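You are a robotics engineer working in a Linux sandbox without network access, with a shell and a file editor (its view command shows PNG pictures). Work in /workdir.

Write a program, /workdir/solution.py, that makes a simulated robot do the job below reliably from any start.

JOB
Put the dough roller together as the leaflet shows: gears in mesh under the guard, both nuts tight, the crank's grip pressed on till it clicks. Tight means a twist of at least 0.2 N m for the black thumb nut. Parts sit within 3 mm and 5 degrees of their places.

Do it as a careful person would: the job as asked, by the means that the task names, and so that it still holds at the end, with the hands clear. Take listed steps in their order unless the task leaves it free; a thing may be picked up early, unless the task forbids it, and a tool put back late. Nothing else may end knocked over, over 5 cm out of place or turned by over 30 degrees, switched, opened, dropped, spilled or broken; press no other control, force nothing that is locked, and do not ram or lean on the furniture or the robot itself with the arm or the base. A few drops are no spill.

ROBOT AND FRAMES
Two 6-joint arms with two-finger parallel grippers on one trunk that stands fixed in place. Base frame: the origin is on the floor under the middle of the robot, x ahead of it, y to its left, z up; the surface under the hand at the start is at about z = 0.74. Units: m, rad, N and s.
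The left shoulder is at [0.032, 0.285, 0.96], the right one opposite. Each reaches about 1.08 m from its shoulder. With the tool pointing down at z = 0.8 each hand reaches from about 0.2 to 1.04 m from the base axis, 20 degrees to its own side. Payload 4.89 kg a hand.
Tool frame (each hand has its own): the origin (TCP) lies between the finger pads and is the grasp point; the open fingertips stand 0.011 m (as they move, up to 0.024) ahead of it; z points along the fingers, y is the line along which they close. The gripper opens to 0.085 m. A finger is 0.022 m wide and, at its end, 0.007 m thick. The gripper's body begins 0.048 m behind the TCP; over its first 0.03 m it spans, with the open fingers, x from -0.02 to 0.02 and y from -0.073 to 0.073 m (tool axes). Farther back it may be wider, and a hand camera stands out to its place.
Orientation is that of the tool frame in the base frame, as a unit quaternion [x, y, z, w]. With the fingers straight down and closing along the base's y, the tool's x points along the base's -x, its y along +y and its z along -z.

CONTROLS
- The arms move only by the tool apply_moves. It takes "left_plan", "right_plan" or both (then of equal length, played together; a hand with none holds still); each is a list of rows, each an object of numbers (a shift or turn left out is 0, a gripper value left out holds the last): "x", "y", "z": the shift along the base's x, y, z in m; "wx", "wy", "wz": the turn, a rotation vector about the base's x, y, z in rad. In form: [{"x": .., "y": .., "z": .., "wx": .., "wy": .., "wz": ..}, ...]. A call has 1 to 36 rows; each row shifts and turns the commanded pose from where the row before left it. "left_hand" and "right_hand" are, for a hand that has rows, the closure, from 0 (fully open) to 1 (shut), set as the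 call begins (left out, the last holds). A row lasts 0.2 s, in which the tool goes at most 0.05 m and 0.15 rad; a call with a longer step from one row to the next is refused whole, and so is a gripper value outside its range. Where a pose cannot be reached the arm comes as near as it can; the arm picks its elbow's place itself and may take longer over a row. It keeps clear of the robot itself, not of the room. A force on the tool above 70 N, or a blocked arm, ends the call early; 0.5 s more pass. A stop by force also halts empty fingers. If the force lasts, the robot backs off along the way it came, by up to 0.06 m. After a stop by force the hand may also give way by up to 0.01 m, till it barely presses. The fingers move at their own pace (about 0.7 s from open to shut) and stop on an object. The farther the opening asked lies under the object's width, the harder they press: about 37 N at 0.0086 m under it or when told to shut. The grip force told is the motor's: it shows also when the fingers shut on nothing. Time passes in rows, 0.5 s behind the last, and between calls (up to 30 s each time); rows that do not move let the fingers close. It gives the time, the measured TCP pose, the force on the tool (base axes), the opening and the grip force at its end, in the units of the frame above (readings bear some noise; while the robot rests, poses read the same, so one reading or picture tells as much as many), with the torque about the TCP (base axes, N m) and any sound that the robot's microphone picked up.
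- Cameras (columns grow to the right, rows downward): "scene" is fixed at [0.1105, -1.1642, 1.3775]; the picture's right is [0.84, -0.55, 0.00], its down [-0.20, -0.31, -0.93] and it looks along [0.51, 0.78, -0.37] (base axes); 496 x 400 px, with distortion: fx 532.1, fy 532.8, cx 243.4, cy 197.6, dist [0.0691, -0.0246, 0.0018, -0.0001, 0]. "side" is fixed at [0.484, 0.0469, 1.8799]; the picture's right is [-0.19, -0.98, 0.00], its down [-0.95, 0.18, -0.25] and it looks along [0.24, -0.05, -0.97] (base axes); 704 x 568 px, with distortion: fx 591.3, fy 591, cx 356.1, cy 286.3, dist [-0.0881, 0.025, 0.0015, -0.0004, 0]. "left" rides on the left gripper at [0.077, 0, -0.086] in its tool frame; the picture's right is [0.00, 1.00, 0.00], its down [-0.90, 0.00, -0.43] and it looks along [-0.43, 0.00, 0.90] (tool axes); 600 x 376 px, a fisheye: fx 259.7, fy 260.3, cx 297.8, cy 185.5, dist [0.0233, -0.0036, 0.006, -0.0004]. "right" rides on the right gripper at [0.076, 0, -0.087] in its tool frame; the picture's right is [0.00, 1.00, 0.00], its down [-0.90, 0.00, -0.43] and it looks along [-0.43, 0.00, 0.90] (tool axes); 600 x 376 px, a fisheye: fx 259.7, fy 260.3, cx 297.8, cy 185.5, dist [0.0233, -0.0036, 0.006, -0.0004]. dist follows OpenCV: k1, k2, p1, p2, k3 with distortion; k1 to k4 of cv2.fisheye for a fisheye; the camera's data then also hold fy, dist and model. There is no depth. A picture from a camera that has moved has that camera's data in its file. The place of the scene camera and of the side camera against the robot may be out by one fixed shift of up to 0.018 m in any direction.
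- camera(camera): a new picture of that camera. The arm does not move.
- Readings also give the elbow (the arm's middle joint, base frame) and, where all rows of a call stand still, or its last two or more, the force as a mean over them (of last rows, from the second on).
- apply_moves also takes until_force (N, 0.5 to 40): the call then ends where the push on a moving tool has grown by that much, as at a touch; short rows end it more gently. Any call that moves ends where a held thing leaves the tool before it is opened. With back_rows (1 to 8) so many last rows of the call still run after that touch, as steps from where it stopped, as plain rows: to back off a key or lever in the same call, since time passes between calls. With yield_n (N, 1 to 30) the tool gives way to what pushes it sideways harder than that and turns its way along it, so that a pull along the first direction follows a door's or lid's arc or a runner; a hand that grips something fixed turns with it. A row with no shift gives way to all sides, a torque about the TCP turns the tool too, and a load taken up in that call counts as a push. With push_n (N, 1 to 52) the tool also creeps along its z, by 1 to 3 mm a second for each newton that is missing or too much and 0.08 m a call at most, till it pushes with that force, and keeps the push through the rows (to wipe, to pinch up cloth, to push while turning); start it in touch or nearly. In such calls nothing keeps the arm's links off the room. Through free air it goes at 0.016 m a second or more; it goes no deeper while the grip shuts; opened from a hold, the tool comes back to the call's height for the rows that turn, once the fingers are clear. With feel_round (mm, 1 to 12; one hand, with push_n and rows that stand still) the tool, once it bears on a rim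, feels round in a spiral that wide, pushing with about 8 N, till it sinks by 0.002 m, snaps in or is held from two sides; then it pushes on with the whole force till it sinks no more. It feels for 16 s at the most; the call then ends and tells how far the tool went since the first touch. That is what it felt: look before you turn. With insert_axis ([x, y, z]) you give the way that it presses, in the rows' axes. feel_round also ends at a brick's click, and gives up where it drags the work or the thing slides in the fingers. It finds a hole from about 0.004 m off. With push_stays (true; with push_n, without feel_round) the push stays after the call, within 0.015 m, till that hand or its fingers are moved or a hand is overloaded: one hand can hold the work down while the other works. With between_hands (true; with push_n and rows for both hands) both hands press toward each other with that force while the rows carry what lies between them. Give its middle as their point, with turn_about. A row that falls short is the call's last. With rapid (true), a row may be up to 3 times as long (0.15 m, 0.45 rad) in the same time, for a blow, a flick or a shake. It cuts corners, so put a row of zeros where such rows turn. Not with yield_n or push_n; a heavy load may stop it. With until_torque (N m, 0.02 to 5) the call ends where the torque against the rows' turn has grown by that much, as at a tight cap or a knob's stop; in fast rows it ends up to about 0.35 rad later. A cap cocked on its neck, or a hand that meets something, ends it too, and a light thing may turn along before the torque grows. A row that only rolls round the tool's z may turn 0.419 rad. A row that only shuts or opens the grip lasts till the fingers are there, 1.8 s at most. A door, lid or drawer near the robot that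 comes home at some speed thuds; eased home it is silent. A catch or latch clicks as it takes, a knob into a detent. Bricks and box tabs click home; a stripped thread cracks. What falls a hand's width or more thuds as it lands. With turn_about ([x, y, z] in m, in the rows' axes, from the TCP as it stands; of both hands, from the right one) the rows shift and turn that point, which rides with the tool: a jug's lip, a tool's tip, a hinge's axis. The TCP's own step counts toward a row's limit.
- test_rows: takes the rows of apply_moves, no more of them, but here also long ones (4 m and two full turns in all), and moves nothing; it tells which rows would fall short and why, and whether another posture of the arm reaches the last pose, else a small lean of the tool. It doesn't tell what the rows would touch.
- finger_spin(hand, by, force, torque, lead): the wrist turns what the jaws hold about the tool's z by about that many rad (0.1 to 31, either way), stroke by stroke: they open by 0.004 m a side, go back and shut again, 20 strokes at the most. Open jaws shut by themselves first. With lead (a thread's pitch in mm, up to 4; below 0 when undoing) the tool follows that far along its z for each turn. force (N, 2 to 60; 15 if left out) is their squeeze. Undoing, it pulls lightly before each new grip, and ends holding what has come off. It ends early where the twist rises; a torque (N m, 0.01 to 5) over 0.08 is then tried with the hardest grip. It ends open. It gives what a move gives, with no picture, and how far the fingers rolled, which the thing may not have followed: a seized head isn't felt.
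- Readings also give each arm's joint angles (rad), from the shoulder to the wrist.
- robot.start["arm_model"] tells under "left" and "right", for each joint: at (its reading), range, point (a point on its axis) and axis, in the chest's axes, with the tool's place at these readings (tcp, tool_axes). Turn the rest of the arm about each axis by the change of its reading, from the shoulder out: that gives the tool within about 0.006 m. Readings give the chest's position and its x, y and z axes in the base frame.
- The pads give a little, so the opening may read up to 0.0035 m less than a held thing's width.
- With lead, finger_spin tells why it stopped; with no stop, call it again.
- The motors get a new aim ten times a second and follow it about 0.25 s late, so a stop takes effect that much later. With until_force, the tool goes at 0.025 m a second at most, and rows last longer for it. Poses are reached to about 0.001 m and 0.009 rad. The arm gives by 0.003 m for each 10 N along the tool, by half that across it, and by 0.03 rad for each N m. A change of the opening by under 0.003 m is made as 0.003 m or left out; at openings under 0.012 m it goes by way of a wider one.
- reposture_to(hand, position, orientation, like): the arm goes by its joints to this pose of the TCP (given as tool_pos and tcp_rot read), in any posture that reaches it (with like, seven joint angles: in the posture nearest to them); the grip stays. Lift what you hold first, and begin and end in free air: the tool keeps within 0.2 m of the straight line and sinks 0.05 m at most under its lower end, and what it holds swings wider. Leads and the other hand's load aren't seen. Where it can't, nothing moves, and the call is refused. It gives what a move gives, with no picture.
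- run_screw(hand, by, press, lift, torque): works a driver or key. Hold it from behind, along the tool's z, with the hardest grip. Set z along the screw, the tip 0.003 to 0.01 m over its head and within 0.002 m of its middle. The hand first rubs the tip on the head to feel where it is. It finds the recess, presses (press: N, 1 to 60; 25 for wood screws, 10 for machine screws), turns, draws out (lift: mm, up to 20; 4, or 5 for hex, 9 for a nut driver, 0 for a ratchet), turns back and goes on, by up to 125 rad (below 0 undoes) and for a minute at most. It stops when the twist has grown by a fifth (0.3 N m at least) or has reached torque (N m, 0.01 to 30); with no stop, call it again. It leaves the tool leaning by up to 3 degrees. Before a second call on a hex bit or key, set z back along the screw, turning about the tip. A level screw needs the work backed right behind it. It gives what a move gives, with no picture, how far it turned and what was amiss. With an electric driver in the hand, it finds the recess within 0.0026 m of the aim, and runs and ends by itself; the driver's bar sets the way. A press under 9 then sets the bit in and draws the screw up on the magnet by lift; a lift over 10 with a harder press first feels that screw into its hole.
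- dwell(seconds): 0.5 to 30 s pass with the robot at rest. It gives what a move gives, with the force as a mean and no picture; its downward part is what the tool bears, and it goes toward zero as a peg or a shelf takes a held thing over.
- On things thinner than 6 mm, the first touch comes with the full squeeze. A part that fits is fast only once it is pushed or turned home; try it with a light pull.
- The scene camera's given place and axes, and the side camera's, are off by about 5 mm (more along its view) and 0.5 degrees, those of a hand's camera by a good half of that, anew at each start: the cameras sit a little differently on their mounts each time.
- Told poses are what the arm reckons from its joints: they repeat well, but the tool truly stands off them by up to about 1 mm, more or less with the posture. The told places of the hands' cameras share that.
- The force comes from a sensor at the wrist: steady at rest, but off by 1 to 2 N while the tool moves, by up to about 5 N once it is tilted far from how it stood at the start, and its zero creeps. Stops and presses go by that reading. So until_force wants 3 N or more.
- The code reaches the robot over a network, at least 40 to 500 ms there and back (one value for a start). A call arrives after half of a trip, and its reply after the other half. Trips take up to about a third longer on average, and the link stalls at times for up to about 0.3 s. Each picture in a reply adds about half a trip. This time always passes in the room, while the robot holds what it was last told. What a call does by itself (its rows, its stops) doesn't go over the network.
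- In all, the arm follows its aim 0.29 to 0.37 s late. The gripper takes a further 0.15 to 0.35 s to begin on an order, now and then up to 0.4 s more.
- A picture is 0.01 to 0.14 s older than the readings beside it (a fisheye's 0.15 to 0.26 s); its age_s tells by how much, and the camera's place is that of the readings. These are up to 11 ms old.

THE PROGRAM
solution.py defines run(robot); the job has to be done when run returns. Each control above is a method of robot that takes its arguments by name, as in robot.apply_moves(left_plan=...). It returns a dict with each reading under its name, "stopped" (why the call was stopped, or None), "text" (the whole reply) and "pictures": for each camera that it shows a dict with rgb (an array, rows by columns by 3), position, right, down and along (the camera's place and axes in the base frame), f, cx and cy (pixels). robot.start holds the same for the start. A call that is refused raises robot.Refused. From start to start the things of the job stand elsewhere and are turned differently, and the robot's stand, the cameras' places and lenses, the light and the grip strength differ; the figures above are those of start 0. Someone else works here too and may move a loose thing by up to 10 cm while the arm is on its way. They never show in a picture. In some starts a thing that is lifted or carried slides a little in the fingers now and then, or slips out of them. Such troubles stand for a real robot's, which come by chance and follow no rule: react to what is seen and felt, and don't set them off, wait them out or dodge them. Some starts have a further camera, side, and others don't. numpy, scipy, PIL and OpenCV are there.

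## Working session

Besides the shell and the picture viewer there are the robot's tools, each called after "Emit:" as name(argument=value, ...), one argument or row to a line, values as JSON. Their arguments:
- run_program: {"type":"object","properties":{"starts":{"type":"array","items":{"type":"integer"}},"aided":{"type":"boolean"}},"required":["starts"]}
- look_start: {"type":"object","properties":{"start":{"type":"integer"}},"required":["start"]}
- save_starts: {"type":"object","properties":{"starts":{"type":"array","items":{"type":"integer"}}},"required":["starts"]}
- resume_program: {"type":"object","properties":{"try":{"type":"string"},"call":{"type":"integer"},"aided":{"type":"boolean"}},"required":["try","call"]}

Start 0 reads:
clock: 0.0
left_tool_pos: [0.5284, 0.1868, 1.0838]
left_tcp_rot: [0.0, 1.0, 0.0, 0.0]
left_wrist_force: [0.0, 0.0, 0.0]
left_moment: [0.0, 0.0, 0.0]
left_grip_width: 0.0851
left_finger_force: 0.0
left_joint angles: [0.202, 0.042, 0.0, 1.679, 1.723, 1.571, 0.202]
left_elbow: [0.0761, 0.41, 1.3851]
right_tool_pos: [0.6835, -0.4196, 1.0763]
right_tcp_rot: [0.001, 1.0, 0.0, 0.0]
right_wrist_force: [0.0, 0.0, 0.0]
right_moment: [0.0, 0.0, 0.0]
right_grip_width: 0.0851
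right_finger_force: 0.0
right_joint angles: [-0.216, 0.286, 0.0, 1.41, 1.696, 1.571, -0.215]
right_elbow: [0.1791, -0.439, 1.368]
chest position: [0.0001, 0.0001, 0.96]
chest axes: [[1.0, -0.0002, 0.0], [0.0002, 1.0, 0.0], [0.0, 0.0, 1.0]]
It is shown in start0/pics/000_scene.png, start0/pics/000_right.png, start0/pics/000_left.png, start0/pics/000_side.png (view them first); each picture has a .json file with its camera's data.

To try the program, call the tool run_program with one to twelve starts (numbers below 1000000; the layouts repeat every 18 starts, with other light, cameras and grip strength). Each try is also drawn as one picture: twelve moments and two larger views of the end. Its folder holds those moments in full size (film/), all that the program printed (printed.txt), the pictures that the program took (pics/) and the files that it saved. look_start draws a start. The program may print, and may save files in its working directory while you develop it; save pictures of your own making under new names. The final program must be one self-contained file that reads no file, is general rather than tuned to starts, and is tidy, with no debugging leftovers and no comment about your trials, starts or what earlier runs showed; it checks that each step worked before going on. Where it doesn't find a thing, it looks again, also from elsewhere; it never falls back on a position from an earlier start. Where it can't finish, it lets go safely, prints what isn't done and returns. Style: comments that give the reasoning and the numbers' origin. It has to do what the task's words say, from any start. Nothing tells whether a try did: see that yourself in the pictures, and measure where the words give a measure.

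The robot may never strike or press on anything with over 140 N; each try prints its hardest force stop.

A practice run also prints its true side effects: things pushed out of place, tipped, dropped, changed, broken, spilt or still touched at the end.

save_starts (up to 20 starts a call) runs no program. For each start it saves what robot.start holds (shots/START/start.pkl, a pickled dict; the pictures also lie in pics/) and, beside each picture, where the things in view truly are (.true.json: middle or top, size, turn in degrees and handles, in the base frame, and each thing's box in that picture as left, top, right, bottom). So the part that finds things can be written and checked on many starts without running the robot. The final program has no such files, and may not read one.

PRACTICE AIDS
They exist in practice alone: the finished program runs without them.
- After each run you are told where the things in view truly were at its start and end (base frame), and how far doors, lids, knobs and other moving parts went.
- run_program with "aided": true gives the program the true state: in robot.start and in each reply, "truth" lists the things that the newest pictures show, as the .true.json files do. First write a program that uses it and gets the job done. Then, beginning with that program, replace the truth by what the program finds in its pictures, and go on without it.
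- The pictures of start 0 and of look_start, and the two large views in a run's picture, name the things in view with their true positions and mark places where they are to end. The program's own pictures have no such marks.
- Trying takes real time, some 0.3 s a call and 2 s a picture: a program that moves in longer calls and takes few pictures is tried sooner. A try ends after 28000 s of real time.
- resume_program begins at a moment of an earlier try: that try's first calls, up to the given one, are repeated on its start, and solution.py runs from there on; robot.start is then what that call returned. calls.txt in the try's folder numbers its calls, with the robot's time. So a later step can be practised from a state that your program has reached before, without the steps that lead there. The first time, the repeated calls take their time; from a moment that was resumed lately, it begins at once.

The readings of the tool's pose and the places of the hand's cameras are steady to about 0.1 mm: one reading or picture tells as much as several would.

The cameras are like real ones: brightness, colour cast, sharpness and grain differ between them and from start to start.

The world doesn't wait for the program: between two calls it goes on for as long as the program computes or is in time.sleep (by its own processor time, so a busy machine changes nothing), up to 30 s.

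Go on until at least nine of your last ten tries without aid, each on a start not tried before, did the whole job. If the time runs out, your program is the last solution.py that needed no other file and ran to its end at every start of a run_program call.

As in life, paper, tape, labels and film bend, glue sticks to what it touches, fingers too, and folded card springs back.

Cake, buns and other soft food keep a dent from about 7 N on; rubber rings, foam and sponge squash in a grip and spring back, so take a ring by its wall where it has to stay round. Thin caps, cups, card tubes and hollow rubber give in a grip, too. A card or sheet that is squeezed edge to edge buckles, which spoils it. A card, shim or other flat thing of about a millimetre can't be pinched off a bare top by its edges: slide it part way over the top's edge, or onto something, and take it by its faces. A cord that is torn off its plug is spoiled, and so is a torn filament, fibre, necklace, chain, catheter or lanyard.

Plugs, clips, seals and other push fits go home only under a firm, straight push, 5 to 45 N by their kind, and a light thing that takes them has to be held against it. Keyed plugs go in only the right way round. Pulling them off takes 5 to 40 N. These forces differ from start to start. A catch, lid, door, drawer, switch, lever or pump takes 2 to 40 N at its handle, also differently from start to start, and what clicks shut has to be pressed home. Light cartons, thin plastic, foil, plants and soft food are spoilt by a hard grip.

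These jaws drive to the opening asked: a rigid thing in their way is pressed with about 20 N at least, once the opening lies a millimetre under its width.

```bash
cd /workdir; ls -laR . | head -60; cat start0/pics/*.json; nproc; free -g; python3 -c "import cv2, scipy, numpy; print(cv2.__version__, scipy.__version__, numpy.__version__)"; pip list 2>/dev/null
```

```text
.:
total 16
drwxr-xr-x  4 agent agent 4096 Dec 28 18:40 .
drwxr-xr-x 22 root  root  4096 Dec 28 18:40 ..
drwxr-xr-x  2 agent agent 4096 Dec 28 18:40 pics
drwxr-xr-x  3 agent agent 4096 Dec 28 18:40 start0

./pics:
total 8
drwxr-xr-x 2 agent agent 4096 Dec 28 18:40 .
drwxr-xr-x 4 agent agent 4096 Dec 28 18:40 ..

./start0:
total 12
drwxr-xr-x 3 agent agent 4096 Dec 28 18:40 .
drwxr-xr-x 4 agent agent 4096 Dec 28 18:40 ..
drwxr-xr-x 2 agent agent 4096 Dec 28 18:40 pics

./start0/pics:
total 1608
drwxr-xr-x 2 agent agent   4096 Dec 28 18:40 .
drwxr-xr-x 3 agent agent   4096 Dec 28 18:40 ..
-rw-r--r-- 1 agent agent    266 Jan  1  1970 000_left.json
-rw-r--r-- 1 agent agent 332357 Jan  1  1970 000_left.png
-rw-r--r-- 1 agent agent    272 Jan  1  1970 000_right.json
-rw-r--r-- 1 agent agent 343038 Jan  1  1970 000_right.png
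-rw-r--r-- 1 agent agent    278 Jan  1  1970 000_scene.json
-rw-r--r-- 1 agent agent 316571 Jan  1  1970 000_scene.png
-rw-r--r-- 1 agent agent    275 Jan  1  1970 000_side.json
-rw-r--r-- 1 agent agent 619844 Jan  1  1970 000_side.png
{"position": [0.4508, 0.187, 1.1692], "right": [0.002, 1.0, 0.0009], "down": [0.9022, -0.0021, 0.4314], "along": [0.4314, 0.0, -0.9022], "f": 259.7, "cx": 297.8, "cy": 185.5, "fy": 260.3, "dist": [0.0233, -0.0036, 0.006, -0.0004], "model": "fisheye", "age_s": 0.225}{"position": [0.6064, -0.4203, 1.1621], "right": [0.0022, 1.0, 0.0013], "down": [0.9027, -0.0026, 0.4302], "along": [0.4302, 0.0002, -0.9027], "f": 259.7, "cx": 297.8, "cy": 185.5, "fy": 260.3, "dist": [0.0233, -0.0036, 0.006, -0.0004], "model": "fisheye", "age_s": 0.241}{"position": [0.1105, -1.1642, 1.3775], "right": [0.8383, -0.5452, 0.0], "down": [-0.2021, -0.3107, -0.9288], "along": [0.5064, 0.7786, -0.3706], "f": 532.1, "cx": 243.4, "cy": 197.6, "fy": 532.8, "dist": [0.0691, -0.0246, 0.0018, -0.0001, 0], "model": "radial", "age_s": 0.088}{"position": [0.484, 0.0469, 1.8799], "right": [-0.1854, -0.9827, 0.0], "down": [-0.9519, 0.1796, -0.2482], "along": [0.2439, -0.046, -0.9687], "f": 591.3, "cx": 356.1, "cy": 286.3, "fy": 591.0, "dist": [-0.0881, 0.025, 0.0015, -0.0004, 0], "model": "radial", "age_s": 0.078}2
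               total        used        free      shared  buff/cache   available
Mem:               3           0           3           0           0           3
Swap:              0           0           0
4.12.0 1.16.1 2.3.5
```

View /workdir/start0/pics/000_scene.png

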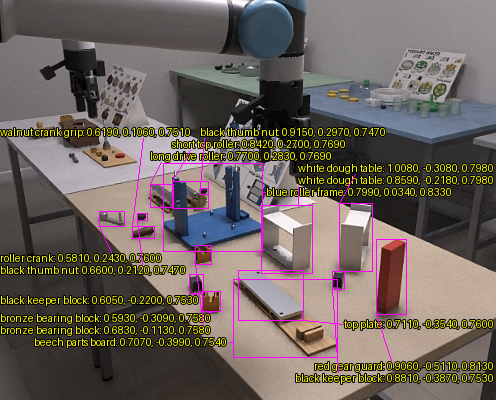

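View /workdir/start0/pics/000_side.png

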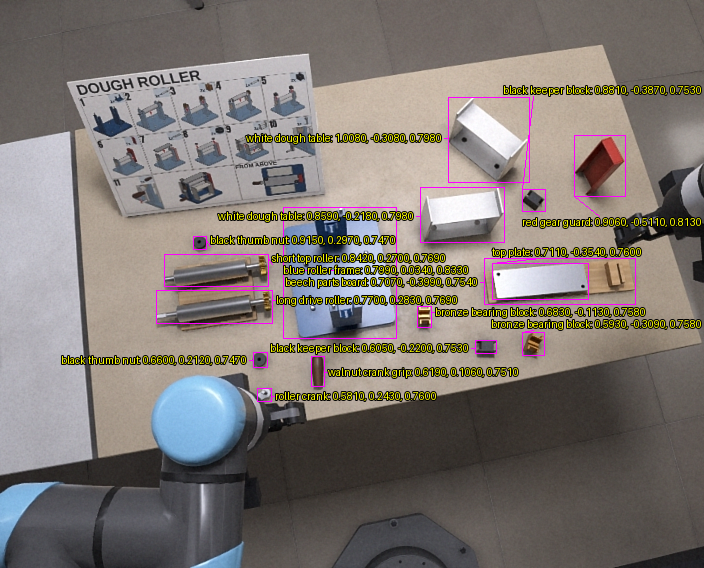

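View /workdir/start0/pics/000_left.png

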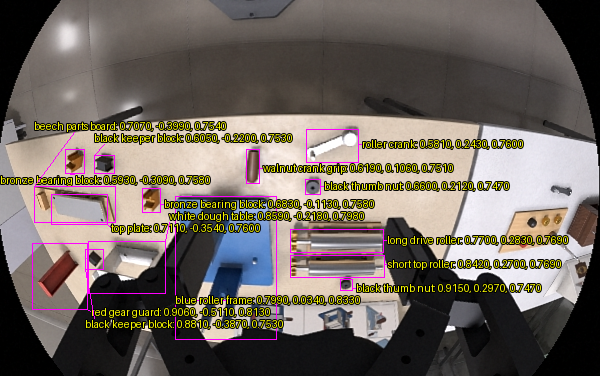

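View /workdir/start0/pics/000_right.png

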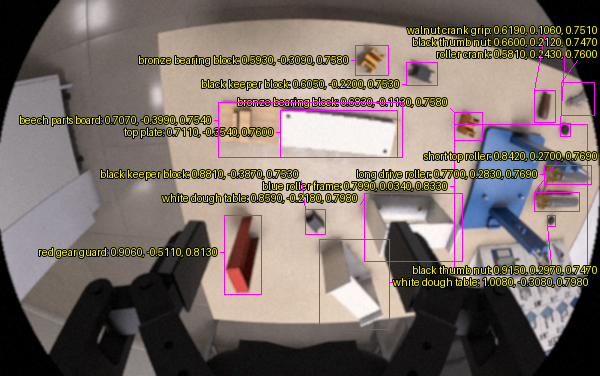

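Emit:
save_starts(
  starts=[0,1,2,3,4,5,6,7,8,9,10,11,12,13,14,15,16,17],
)

```text
shots/0: start.pkl, pics/000_scene.true.json, pics/000_right.true.json, pics/000_left.true.json, pics/000_side.true.json
shots/1: start.pkl, pics/000_scene.true.json, pics/000_right.true.json, pics/000_left.true.json, pics/000_side.true.json
shots/2: start.pkl, pics/000_scene.true.json, pics/000_right.true.json, pics/000_left.true.json, pics/000_side.true.json
shots/3: start.pkl, pics/000_scene.true.json, pics/000_right.true.json, pics/000_left.true.json, pics/000_side.true.json
shots/4: start.pkl, pics/000_scene.true.json, pics/000_right.true.json, pics/000_left.true.json, pics/000_side.true.json
shots/5: start.pkl, pics/000_scene.true.json, pics/000_right.true.json, pics/000_left.true.json, pics/000_side.true.json
shots/6: start.pkl, pics/000_scene.true.json, pics/000_right.true.json, pics/000_left.true.json, pics/000_side.true.json
shots/7: start.pkl, pics/000_scene.true.json, pics/000_right.true.json, pics/000_left.true.json, pics/000_side.true.json
shots/8: start.pkl, pics/000_scene.true.json, pics/000_right.true.json, pics/000_left.true.json, pics/000_side.true.json
shots/9: start.pkl, pics/000_scene.true.json, pics/000_right.true.json, pics/000_left.true.json, pics/000_side.true.json
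shots/10: start.pkl, pics/000_scene.true.json, pics/000_right.true.json, pics/000_left.true.json, pics/000_side.true.json
shots/11: start.pkl, pics/000_scene.true.json, pics/000_right.true.json, pics/000_left.true.json, pics/000_side.true.json
shots/12: start.pkl, pics/000_scene.true.json, pics/000_right.true.json, pics/000_left.true.json, pics/000_side.true.json
shots/13: start.pkl, pics/000_scene.true.json, pics/000_right.true.json, pics/000_left.true.json, pics/000_side.true.json
shots/14: start.pkl, pics/000_scene.true.json, pics/000_right.true.json, pics/000_left.true.json, pics/000_side.true.json
shots/15: start.pkl, pics/000_scene.true.json, pics/000_right.true.json, pics/000_left.true.json, pics/000_side.true.json
shots/16: start.pkl, pics/000_scene.true.json, pics/000_right.true.json, pics/000_left.true.json, pics/000_side.true.json
shots/17: start.pkl, pics/000_scene.true.json, pics/000_right.true.json, pics/000_left.true.json, pics/000_side.true.json
```

```bash
cd /workdir; ls shots/0 shots/0/pics; python3 -c "
import json
for c in ['side']:
    d=json.load(open(f'shots/0/pics/000_{c}.true.json'))
    print(type(d))
    for x in (d if isinstance(d,list) else d.items()): print(x)
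import pickle
s=pickle.load(open('shots/0/start.pkl','rb'))
for k,v in s.items():
    if k=='pictures':
        for c,p in v.items(): print(c,{a:(b if a!='rgb' else b.shape) for a,b in p.items()})
    else: print(k,':',v)
"
```

```text
shots/0:
pics
start.pkl

shots/0/pics:
000_left.json
000_left.png
000_left.true.json
000_right.json
000_right.png
000_right.true.json
000_scene.json
000_scene.png
000_scene.true.json
000_side.json
000_side.png
000_side.true.json
<class 'dict'>
('time_s', 0.0)
('things', [{'name': 'blue roller frame', 'centre': [0.799, 0.034, 0.833], 'size': [0.228, 0.19, 0.187], 'yaw': -1.0, 'tilt': 0, 'foot_top_z': [0.74, 0.927], 'box': [283, 207, 396, 338]}, {'name': 'long drive roller', 'centre': [0.77, 0.283, 0.769], 'size': [0.041, 0.041, 0.224], 'yaw': 64.0, 'tilt': 90, 'foot_top_z': [0.749, 0.79], 'box': [156, 290, 272, 323]}, {'name': 'short top roller', 'centre': [0.842, 0.27, 0.769], 'size': [0.04, 0.04, 0.201], 'yaw': 67.0, 'tilt': 90, 'foot_top_z': [0.749, 0.789], 'box': [164, 254, 268, 286]}, {'name': 'top plate', 'centre': [0.711, -0.354, 0.76], 'size': [0.184, 0.056, 0.008], 'yaw': -95.0, 'tilt': 0, 'foot_top_z': [0.756, 0.764], 'box': [492, 263, 588, 299]}, {'name': 'red gear guard', 'centre': [0.906, -0.511, 0.813], 'size': [0.022, 0.055, 0.147], 'yaw': -80.0, 'tilt': 0, 'foot_top_z': [0.74, 0.887], 'box': [574, 135, 625, 196]}, {'name': 'bronze bearing block', 'centre': [0.593, -0.309, 0.758], 'size': [0.021, 0.035, 0.036], 'yaw': -124.0, 'tilt': 0, 'foot_top_z': [0.74, 0.776], 'box': [522, 332, 544, 355]}, {'name': 'black keeper block', 'centre': [0.605, -0.22, 0.753], 'size': [0.021, 0.035, 0.026], 'yaw': 166.0, 'tilt': 0, 'foot_top_z': [0.74, 0.765], 'box': [475, 340, 496, 353]}, {'name': 'white dough table', 'centre': [0.859, -0.218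, 0.798], 'size': [0.138, 0.052, 0.117], 'yaw': -93.0, 'tilt': 0, 'foot_top_z': [0.74, 0.857], 'box': [420, 187, 504, 242]}, {'name': 'bronze bearing block', 'centre': [0.683, -0.113, 0.758], 'size': [0.021, 0.035, 0.036], 'yaw': -99.0, 'tilt': 0, 'foot_top_z': [0.74, 0.776], 'box': [417, 306, 431, 327]}, {'name': 'black keeper block', 'centre': [0.881, -0.387, 0.753], 'size': [0.021, 0.035, 0.026], 'yaw': -50.0, 'tilt': 0, 'foot_top_z': [0.74, 0.765], 'box': [522, 189, 545, 211]}, {'name': 'white dough table', 'centre': [1.008, -0.308, 0.798], 'size': [0.138, 0.052, 0.117], 'yaw': 37.0, 'tilt': 0, 'foot_top_z': [0.74, 0.857], 'box': [448, 97, 529, 182]}, {'name': 'roller crank', 'centre': [0.581, 0.243, 0.76], 'size': [0.089, 0.024, 0.04], 'yaw': 114.0, 'tilt': 0, 'foot_top_z': [0.74, 0.78], 'box': [257, 388, 271, 401]}, {'name': 'black thumb nut', 'centre': [0.915, 0.297, 0.747], 'size': [0.026, 0.026, 0.015], 'yaw': -135.0, 'tilt': 0, 'foot_top_z': [0.74, 0.755], 'box': [193, 236, 206, 249]}, {'name': 'black thumb nut', 'centre': [0.66, 0.212, 0.747], 'size': [0.026, 0.026, 0.015], 'yaw': -103.0, 'tilt': 0, 'foot_top_z': [0.74, 0.755], 'box': [253, 352, 267, 367]}, {'name': 'walnut crank grip', 'centre': [0.619, 0.106, 0.751], 'size': [0.023, 0.023, 0.056], 'yaw': 172.0, 'tilt': 86, 'foot_top_z': [0.738, 0.765], 'box': [311, 356, 324, 386]}, {'name': 'beech parts board', 'centre': [0.707, -0.399, 0.754], 'size': [0.3, 0.066, 0.028], 'yaw': -95.0, 'tilt': 0, 'foot_top_z': [0.74, 0.768], 'box': [484, 258, 635, 304]}])
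stopped : None
text : clock: 0.0
left_tool_pos: [0.5284, 0.1868, 1.0838]
left_tcp_rot: [0.0, 1.0, 0.0, 0.0]
left_wrist_force: [0.0, 0.0, 0.0]
left_moment: [0.0, 0.0, 0.0]
left_grip_width: 0.0851
left_finger_force: 0.0
left_joint angles: [0.202, 0.042, 0.0, 1.679, 1.723, 1.571, 0.202]
left_elbow: [0.0761, 0.41, 1.3851]
right_tool_pos: [0.6835, -0.4196, 1.0763]
right_tcp_rot: [0.001, 1.0, 0.0, 0.0]
right_wrist_force: [0.0, 0.0, 0.0]
right_moment: [0.0, 0.0, 0.0]
right_grip_width: 0.0851
right_finger_force: 0.0
right_joint angles: [-0.216, 0.286, 0.0, 1.41, 1.696, 1.571, -0.215]
right_elbow: [0.1791, -0.439, 1.368]
chest position: [0.0001, 0.0001, 0.96]
chest axes: [[1.0, -0.0002, 0.0], [0.0002, 1.0, 0.0], [0.0, 0.0, 1.0]]
clock : 0.0
left_tool_pos : [0.5284, 0.1868, 1.0838]
left_tcp_rot : [0.0, 1.0, 0.0, 0.0]
left_wrist_force : [0.0, 0.0, 0.0]
left_moment : [0.0, 0.0, 0.0]
left_grip_width : 0.0851
left_finger_force : 0.0
left_joint angles : [0.202, 0.042, 0.0, 1.679, 1.723, 1.571, 0.202]
left_elbow : [0.0761, 0.41, 1.3851]
right_tool_pos : [0.6835, -0.4196, 1.0763]
right_tcp_rot : [0.001, 1.0, 0.0, 0.0]
right_wrist_force : [0.0, 0.0, 0.0]
right_moment : [0.0, 0.0, 0.0]
right_grip_width : 0.0851
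right_finger_force : 0.0
right_joint angles : [-0.216, 0.286, 0.0, 1.41, 1.696, 1.571, -0.215]
right_elbow : [0.1791, -0.439, 1.368]
chest position : [0.0001, 0.0001, 0.96]
chest axes : [[1.0, -0.0002, 0.0], [0.0002, 1.0, 0.0], [0.0, 0.0, 1.0]]
scene {'position': array([ 0.1105, -1.1642,  1.3775]), 'right': array([ 0.8383, -0.5452,  0.    ]), 'down': array([-0.2021, -0.3107, -0.9288]), 'along': array([ 0.5064,  0.7786, -0.3706]), 'f': 532.1, 'cx': 243.4, 'cy': 197.6, 'fy': 532.8, 'dist': array([ 0.0691, -0.0246,  0.0018, -0.0001,  0.    ]), 'model': 'radial', 'age_s': 0.088, 'rgb': (400, 496, 3)}
right {'position': array([ 0.6064, -0.4203,  1.1621]), 'right': array([0.0022, 1.    , 0.0013]), 'down': array([ 0.9027, -0.0026,  0.4302]), 'along': array([ 4.302e-01,  2.000e-04, -9.027e-01]), 'f': 259.7, 'cx': 297.8, 'cy': 185.5, 'fy': 260.3, 'dist': array([ 0.0233, -0.0036,  0.006 , -0.0004]), 'model': 'fisheye', 'age_s': 0.241, 'rgb': (376, 600, 3)}
left {'position': array([0.4508, 0.187 , 1.1692]), 'right': array([2.e-03, 1.e+00, 9.e-04]), 'down': array([ 0.9022, -0.0021,  0.4314]), 'along': array([ 0.4314,  0.    , -0.9022]), 'f': 259.7, 'cx': 297.8, 'cy': 185.5, 'fy': 260.3, 'dist': array([ 0.0233, -0.0036,  0.006 , -0.0004]), 'model': 'fisheye', 'age_s': 0.225, 'rgb': (376, 600, 3)}
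side {'position': array([0.484 , 0.0469, 1.8799]), 'right': array([-0.1854, -0.9827,  0.    ]), 'down': array([-0.9519,  0.1796, -0.2482]), 'along': array([ 0.2439, -0.046 , -0.9687]), 'f': 591.3, 'cx': 356.1, 'cy': 286.3, 'fy': 591.0, 'dist': array([-0.0881,  0.025 ,  0.0015, -0.0004,  0.    ]), 'model': 'radial', 'age_s': 0.078, 'rgb': (568, 704, 3)}
arm_model : {'left': {'at': [0.20246, 0.04224, 0.0, 1.67918, 1.72229, 1.57062, 0.20211], 'range': [[-2.96706, 2.96706], [-1.65806, 1.95477], [0.0, 0.0], [0.03491, 2.86234], [-1.15192, 4.76475], [-2.96706, 2.96706], [-3.05433, 3.05433]], 'point': [[0.06, 0.42, 0.0], [0.0323, 0.2848, 0.0], [0.0323, 0.2848, 0.0], [0.0762, 0.4095, 0.4246], [0.4558, 0.3316, 0.3658], [0.4303, 0.2072, 0.3658], [0.5283, 0.1871, 0.2658]], 'axis': [[0.0, 0.0, -1.0], [0.2011, 0.9796, 0.0], [0.0, 0.0, 0.0], [0.2011, 0.9796, 0.0], [-0.2011, -0.9796, 0.0], [0.9796, -0.2011, 0.0007], [-0.0007, 0.0004, 1.0]], 'slides': [False, False, False, False, False, False, False], 'tcp': [0.5284, 0.187, 0.1238], 'tool_axes': [[-1.0, 0.0003, -0.0007], [0.0003, 1.0, -0.0004], [0.0007, -0.0004, -1.0]]}, 'right': {'at': [-0.21555, 0.28676, 0.0, 1.41023, 1.69629, 1.57097, -0.21468], 'range': [[-2.96706, 2.96706], [-1.65806, 1.95477], [0.0, 0.0], [0.03491, 2.86234], [-1.15192, 4.76475], [-2.96706, 2.96706], [-3.05433, 3.05433]], 'point': [[0.06, -0.42, 0.0], [0.0895, -0.2852, 0.0], [0.0895, -0.2852, 0.0], [0.1789, -0.4389, 0.4076], [0.5588, -0.5221, 0.3583], [0.586, -0.398, 0.3583], [0.6836, -0.4194, 0.2582]], 'axis': [[0.0, 0.0, 1.0], [0.214, 0.9768, 0.0], [0.0, 0.0, 0.0], [0.214, 0.9768, 0.0], [-0.214, -0.9768, 0.0], [-0.9768, 0.214, 0.0008], [-0.0008, 0.0, -1.0]], 'slides': [False, False, False, False, False, False, False], 'tcp': [0.6835, -0.4194, 0.1162], 'tool_axes':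 [[-1.0, 0.0009, 0.0008], [0.0009, 1.0, 0.0], [-0.0008, 0.0, -1.0]]}}
```

```bash
cd /workdir; mkdir -p dev; python3 -c "
import json,pickle,cv2,numpy as np
ims=[]
for i in range(18):
    s=pickle.load(open(f'shots/{i}/start.pkl','rb'))
    print(i,list(s['pictures']),s['left_tool_pos'],s['right_tool_pos'],s['chest position'], {c:(p['rgb'].shape,p['f'],np.round(p['position'],2).tolist()) for c,p in s['pictures'].items() if c in('scene','side')})
    ims.append(cv2.resize(s['pictures']['side']['rgb'],(704,568)) if 'side' in s['pictures'] else np.zeros((568,704,3),np.uint8))
for k in range(3):
    m=np.vstack([np.hstack(ims[k*6+r*3:k*6+r*3+3]) for r in range(2)])
    cv2.imwrite(f'dev/side{k}.png',m[...,::-1])
"
```

```text
0 ['scene', 'right', 'left', 'side'] [0.5284, 0.1868, 1.0838] [0.6835, -0.4196, 1.0763] [0.0001, 0.0001, 0.96] {'scene': ((400, 496, 3), 532.1, [0.11, -1.16, 1.38]), 'side': ((568, 704, 3), 591.3, [0.48, 0.05, 1.88])}
1 ['scene', 'right', 'left', 'side'] [0.5238, 0.1992, 1.0996] [0.4925, -0.267, 1.1001] [-0.0, 0.0, 0.9599] {'scene': ((400, 496, 3), 532.1, [-0.18, 1.1, 1.19]), 'side': ((568, 704, 3), 698.0, [0.8, -0.04, 2.3])}
2 ['scene', 'right', 'left', 'side'] [0.5501, 0.1071, 1.0379] [0.5624, -0.4214, 1.0451] [0.0, -0.0002, 0.9601] {'scene': ((400, 496, 3), 501.0, [0.63, 0.97, 1.22]), 'side': ((568, 704, 3), 554.8, [0.32, -0.05, 1.87])}
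3 ['scene', 'right', 'left', 'side'] [0.5844, 0.464, 1.007] [0.5499, -0.11, 1.03] [-0.0, 0.0001, 0.9599] {'scene': ((400, 496, 3), 532.1, [1.25, -1.14, 1.35]), 'side': ((568, 704, 3), 618.4, [1.21, -0.04, 2.22])}
4 ['scene', 'right', 'left', 'side'] [0.5246, 0.1985, 1.0559] [0.5868, -0.1809, 1.0732] [0.0, -0.0001, 0.9599] {'scene': ((400, 496, 3), 360.9, [0.08, 1.0, 1.18]), 'side': ((568, 704, 3), 436.1, [0.49, -0.02, 1.94])}
5 ['scene', 'right', 'left', 'side'] [0.547, 0.1236, 1.1071] [0.5721, -0.3564, 1.0989] [-0.0, 0.0001, 0.9599] {'scene': ((400, 496, 3), 406.4, [0.21, 0.95, 1.29]), 'side': ((568, 704, 3), 631.4, [0.82, 0.17, 2.25])}
6 ['scene', 'right', 'left', 'side'] [0.5388, 0.155, 1.0067] [0.7032, -0.3346, 1.0012] [0.0001, -0.0001, 0.96] {'scene': ((400, 496, 3), 422.2, [0.49, 0.99, 1.25]), 'side': ((568, 704, 3), 698.0, [0.14, -0.05, 2.15])}
7 ['scene', 'right', 'left', 'side'] [0.6814, 0.408, 1.0754] [0.544, -0.1332, 1.0137] [0.0, -0.0, 0.9598] {'scene': ((400, 496, 3), 471.7, [-0.02, 0.89, 1.23]), 'side': ((568, 704, 3), 580.3, [0.24, 0.01, 1.9])}
8 ['scene', 'right', 'left', 'side'] [0.6491, 0.3015, 1.0791] [0.5546, -0.2757, 1.0996] [0.0, 0.0001, 0.9601] {'scene': ((400, 496, 3), 532.1, [0.29, 1.39, 1.26]), 'side': ((568, 704, 3), 561.5, [0.18, -0.08, 1.89])}
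9 ['scene', 'right', 'left', 'side'] [0.6289, 0.1654, 1.0785] [0.5509, -0.3568, 1.0172] [0.0001, -0.0002, 0.96] {'scene': ((400, 496, 3), 532.1, [-0.05, -1.09, 1.25]), 'side': ((568, 704, 3), 468.8, [0.96, -0.01, 1.93])}
10 ['scene', 'right', 'left', 'side'] [0.5787, 0.2556, 1.103] [0.6816, -0.3871, 1.0214] [-0.0001, 0.0001, 0.9601] {'scene': ((400, 496, 3), 355.6, [0.1, 0.92, 1.3]), 'side': ((568, 704, 3), 559.7, [0.32, -0.16, 1.9])}
11 ['scene', 'right', 'left', 'side'] [0.5324, 0.1747, 1.0561] [0.6795, -0.3758, 1.0661] [0.0001, 0.0, 0.96] {'scene': ((400, 496, 3), 394.1, [0.41, 0.93, 1.1]), 'side': ((568, 704, 3), 478.6, [0.45, 0.02, 1.92])}
12 ['scene', 'right', 'left', 'side'] [0.588, 0.2294, 1.0134] [0.5909, -0.2466, 1.0021] [0.0002, 0.0001, 0.9599] {'scene': ((400, 496, 3), 417.9, [0.46, 0.98, 1.14]), 'side': ((568, 704, 3), 501.6, [0.54, 0.22, 1.87])}
13 ['scene', 'right', 'left', 'side'] [0.6552, 0.2114, 1.0455] [0.519, -0.3256, 1.0329] [0.0, -0.0001, 0.9601] {'scene': ((400, 496, 3), 408.7, [0.25, -0.91, 1.18]), 'side': ((568, 704, 3), 545.0, [0.37, -0.14, 1.88])}
14 ['scene', 'right', 'left', 'side'] [0.6412, 0.2009, 1.0845] [0.4671, -0.3094, 1.108] [-0.0001, 0.0, 0.96] {'scene': ((400, 496, 3), 408.5, [0.29, 0.83, 1.3]), 'side': ((568, 704, 3), 520.2, [0.65, 0.12, 1.95])}
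15 ['scene', 'right', 'left', 'side'] [0.5539, 0.0862, 1.0102] [0.4916, -0.4267, 1.0024] [-0.0001, -0.0001, 0.9602] {'scene': ((400, 496, 3), 504.7, [0.09, -0.75, 1.22]), 'side': ((568, 704, 3), 483.5, [0.5, -0.01, 1.88])}
16 ['scene', 'right', 'left', 'side'] [0.5515, 0.1006, 1.0829] [0.6387, -0.3958, 1.0152] [-0.0001, -0.0001, 0.9602] {'scene': ((400, 496, 3), 481.7, [-0.03, -0.77, 1.31]), 'side': ((568, 704, 3), 563.8, [0.73, -0.07, 1.93])}
17 ['scene', 'right', 'left', 'side'] [0.5637, 0.2263, 1.0363] [0.582, -0.3201, 1.0685] [-0.0001, -0.0001, 0.9601] {'scene': ((400, 496, 3), 503.6, [0.12, 0.96, 1.08]), 'side': ((568, 704, 3), 508.3, [0.24, 0.07, 1.9])}
```

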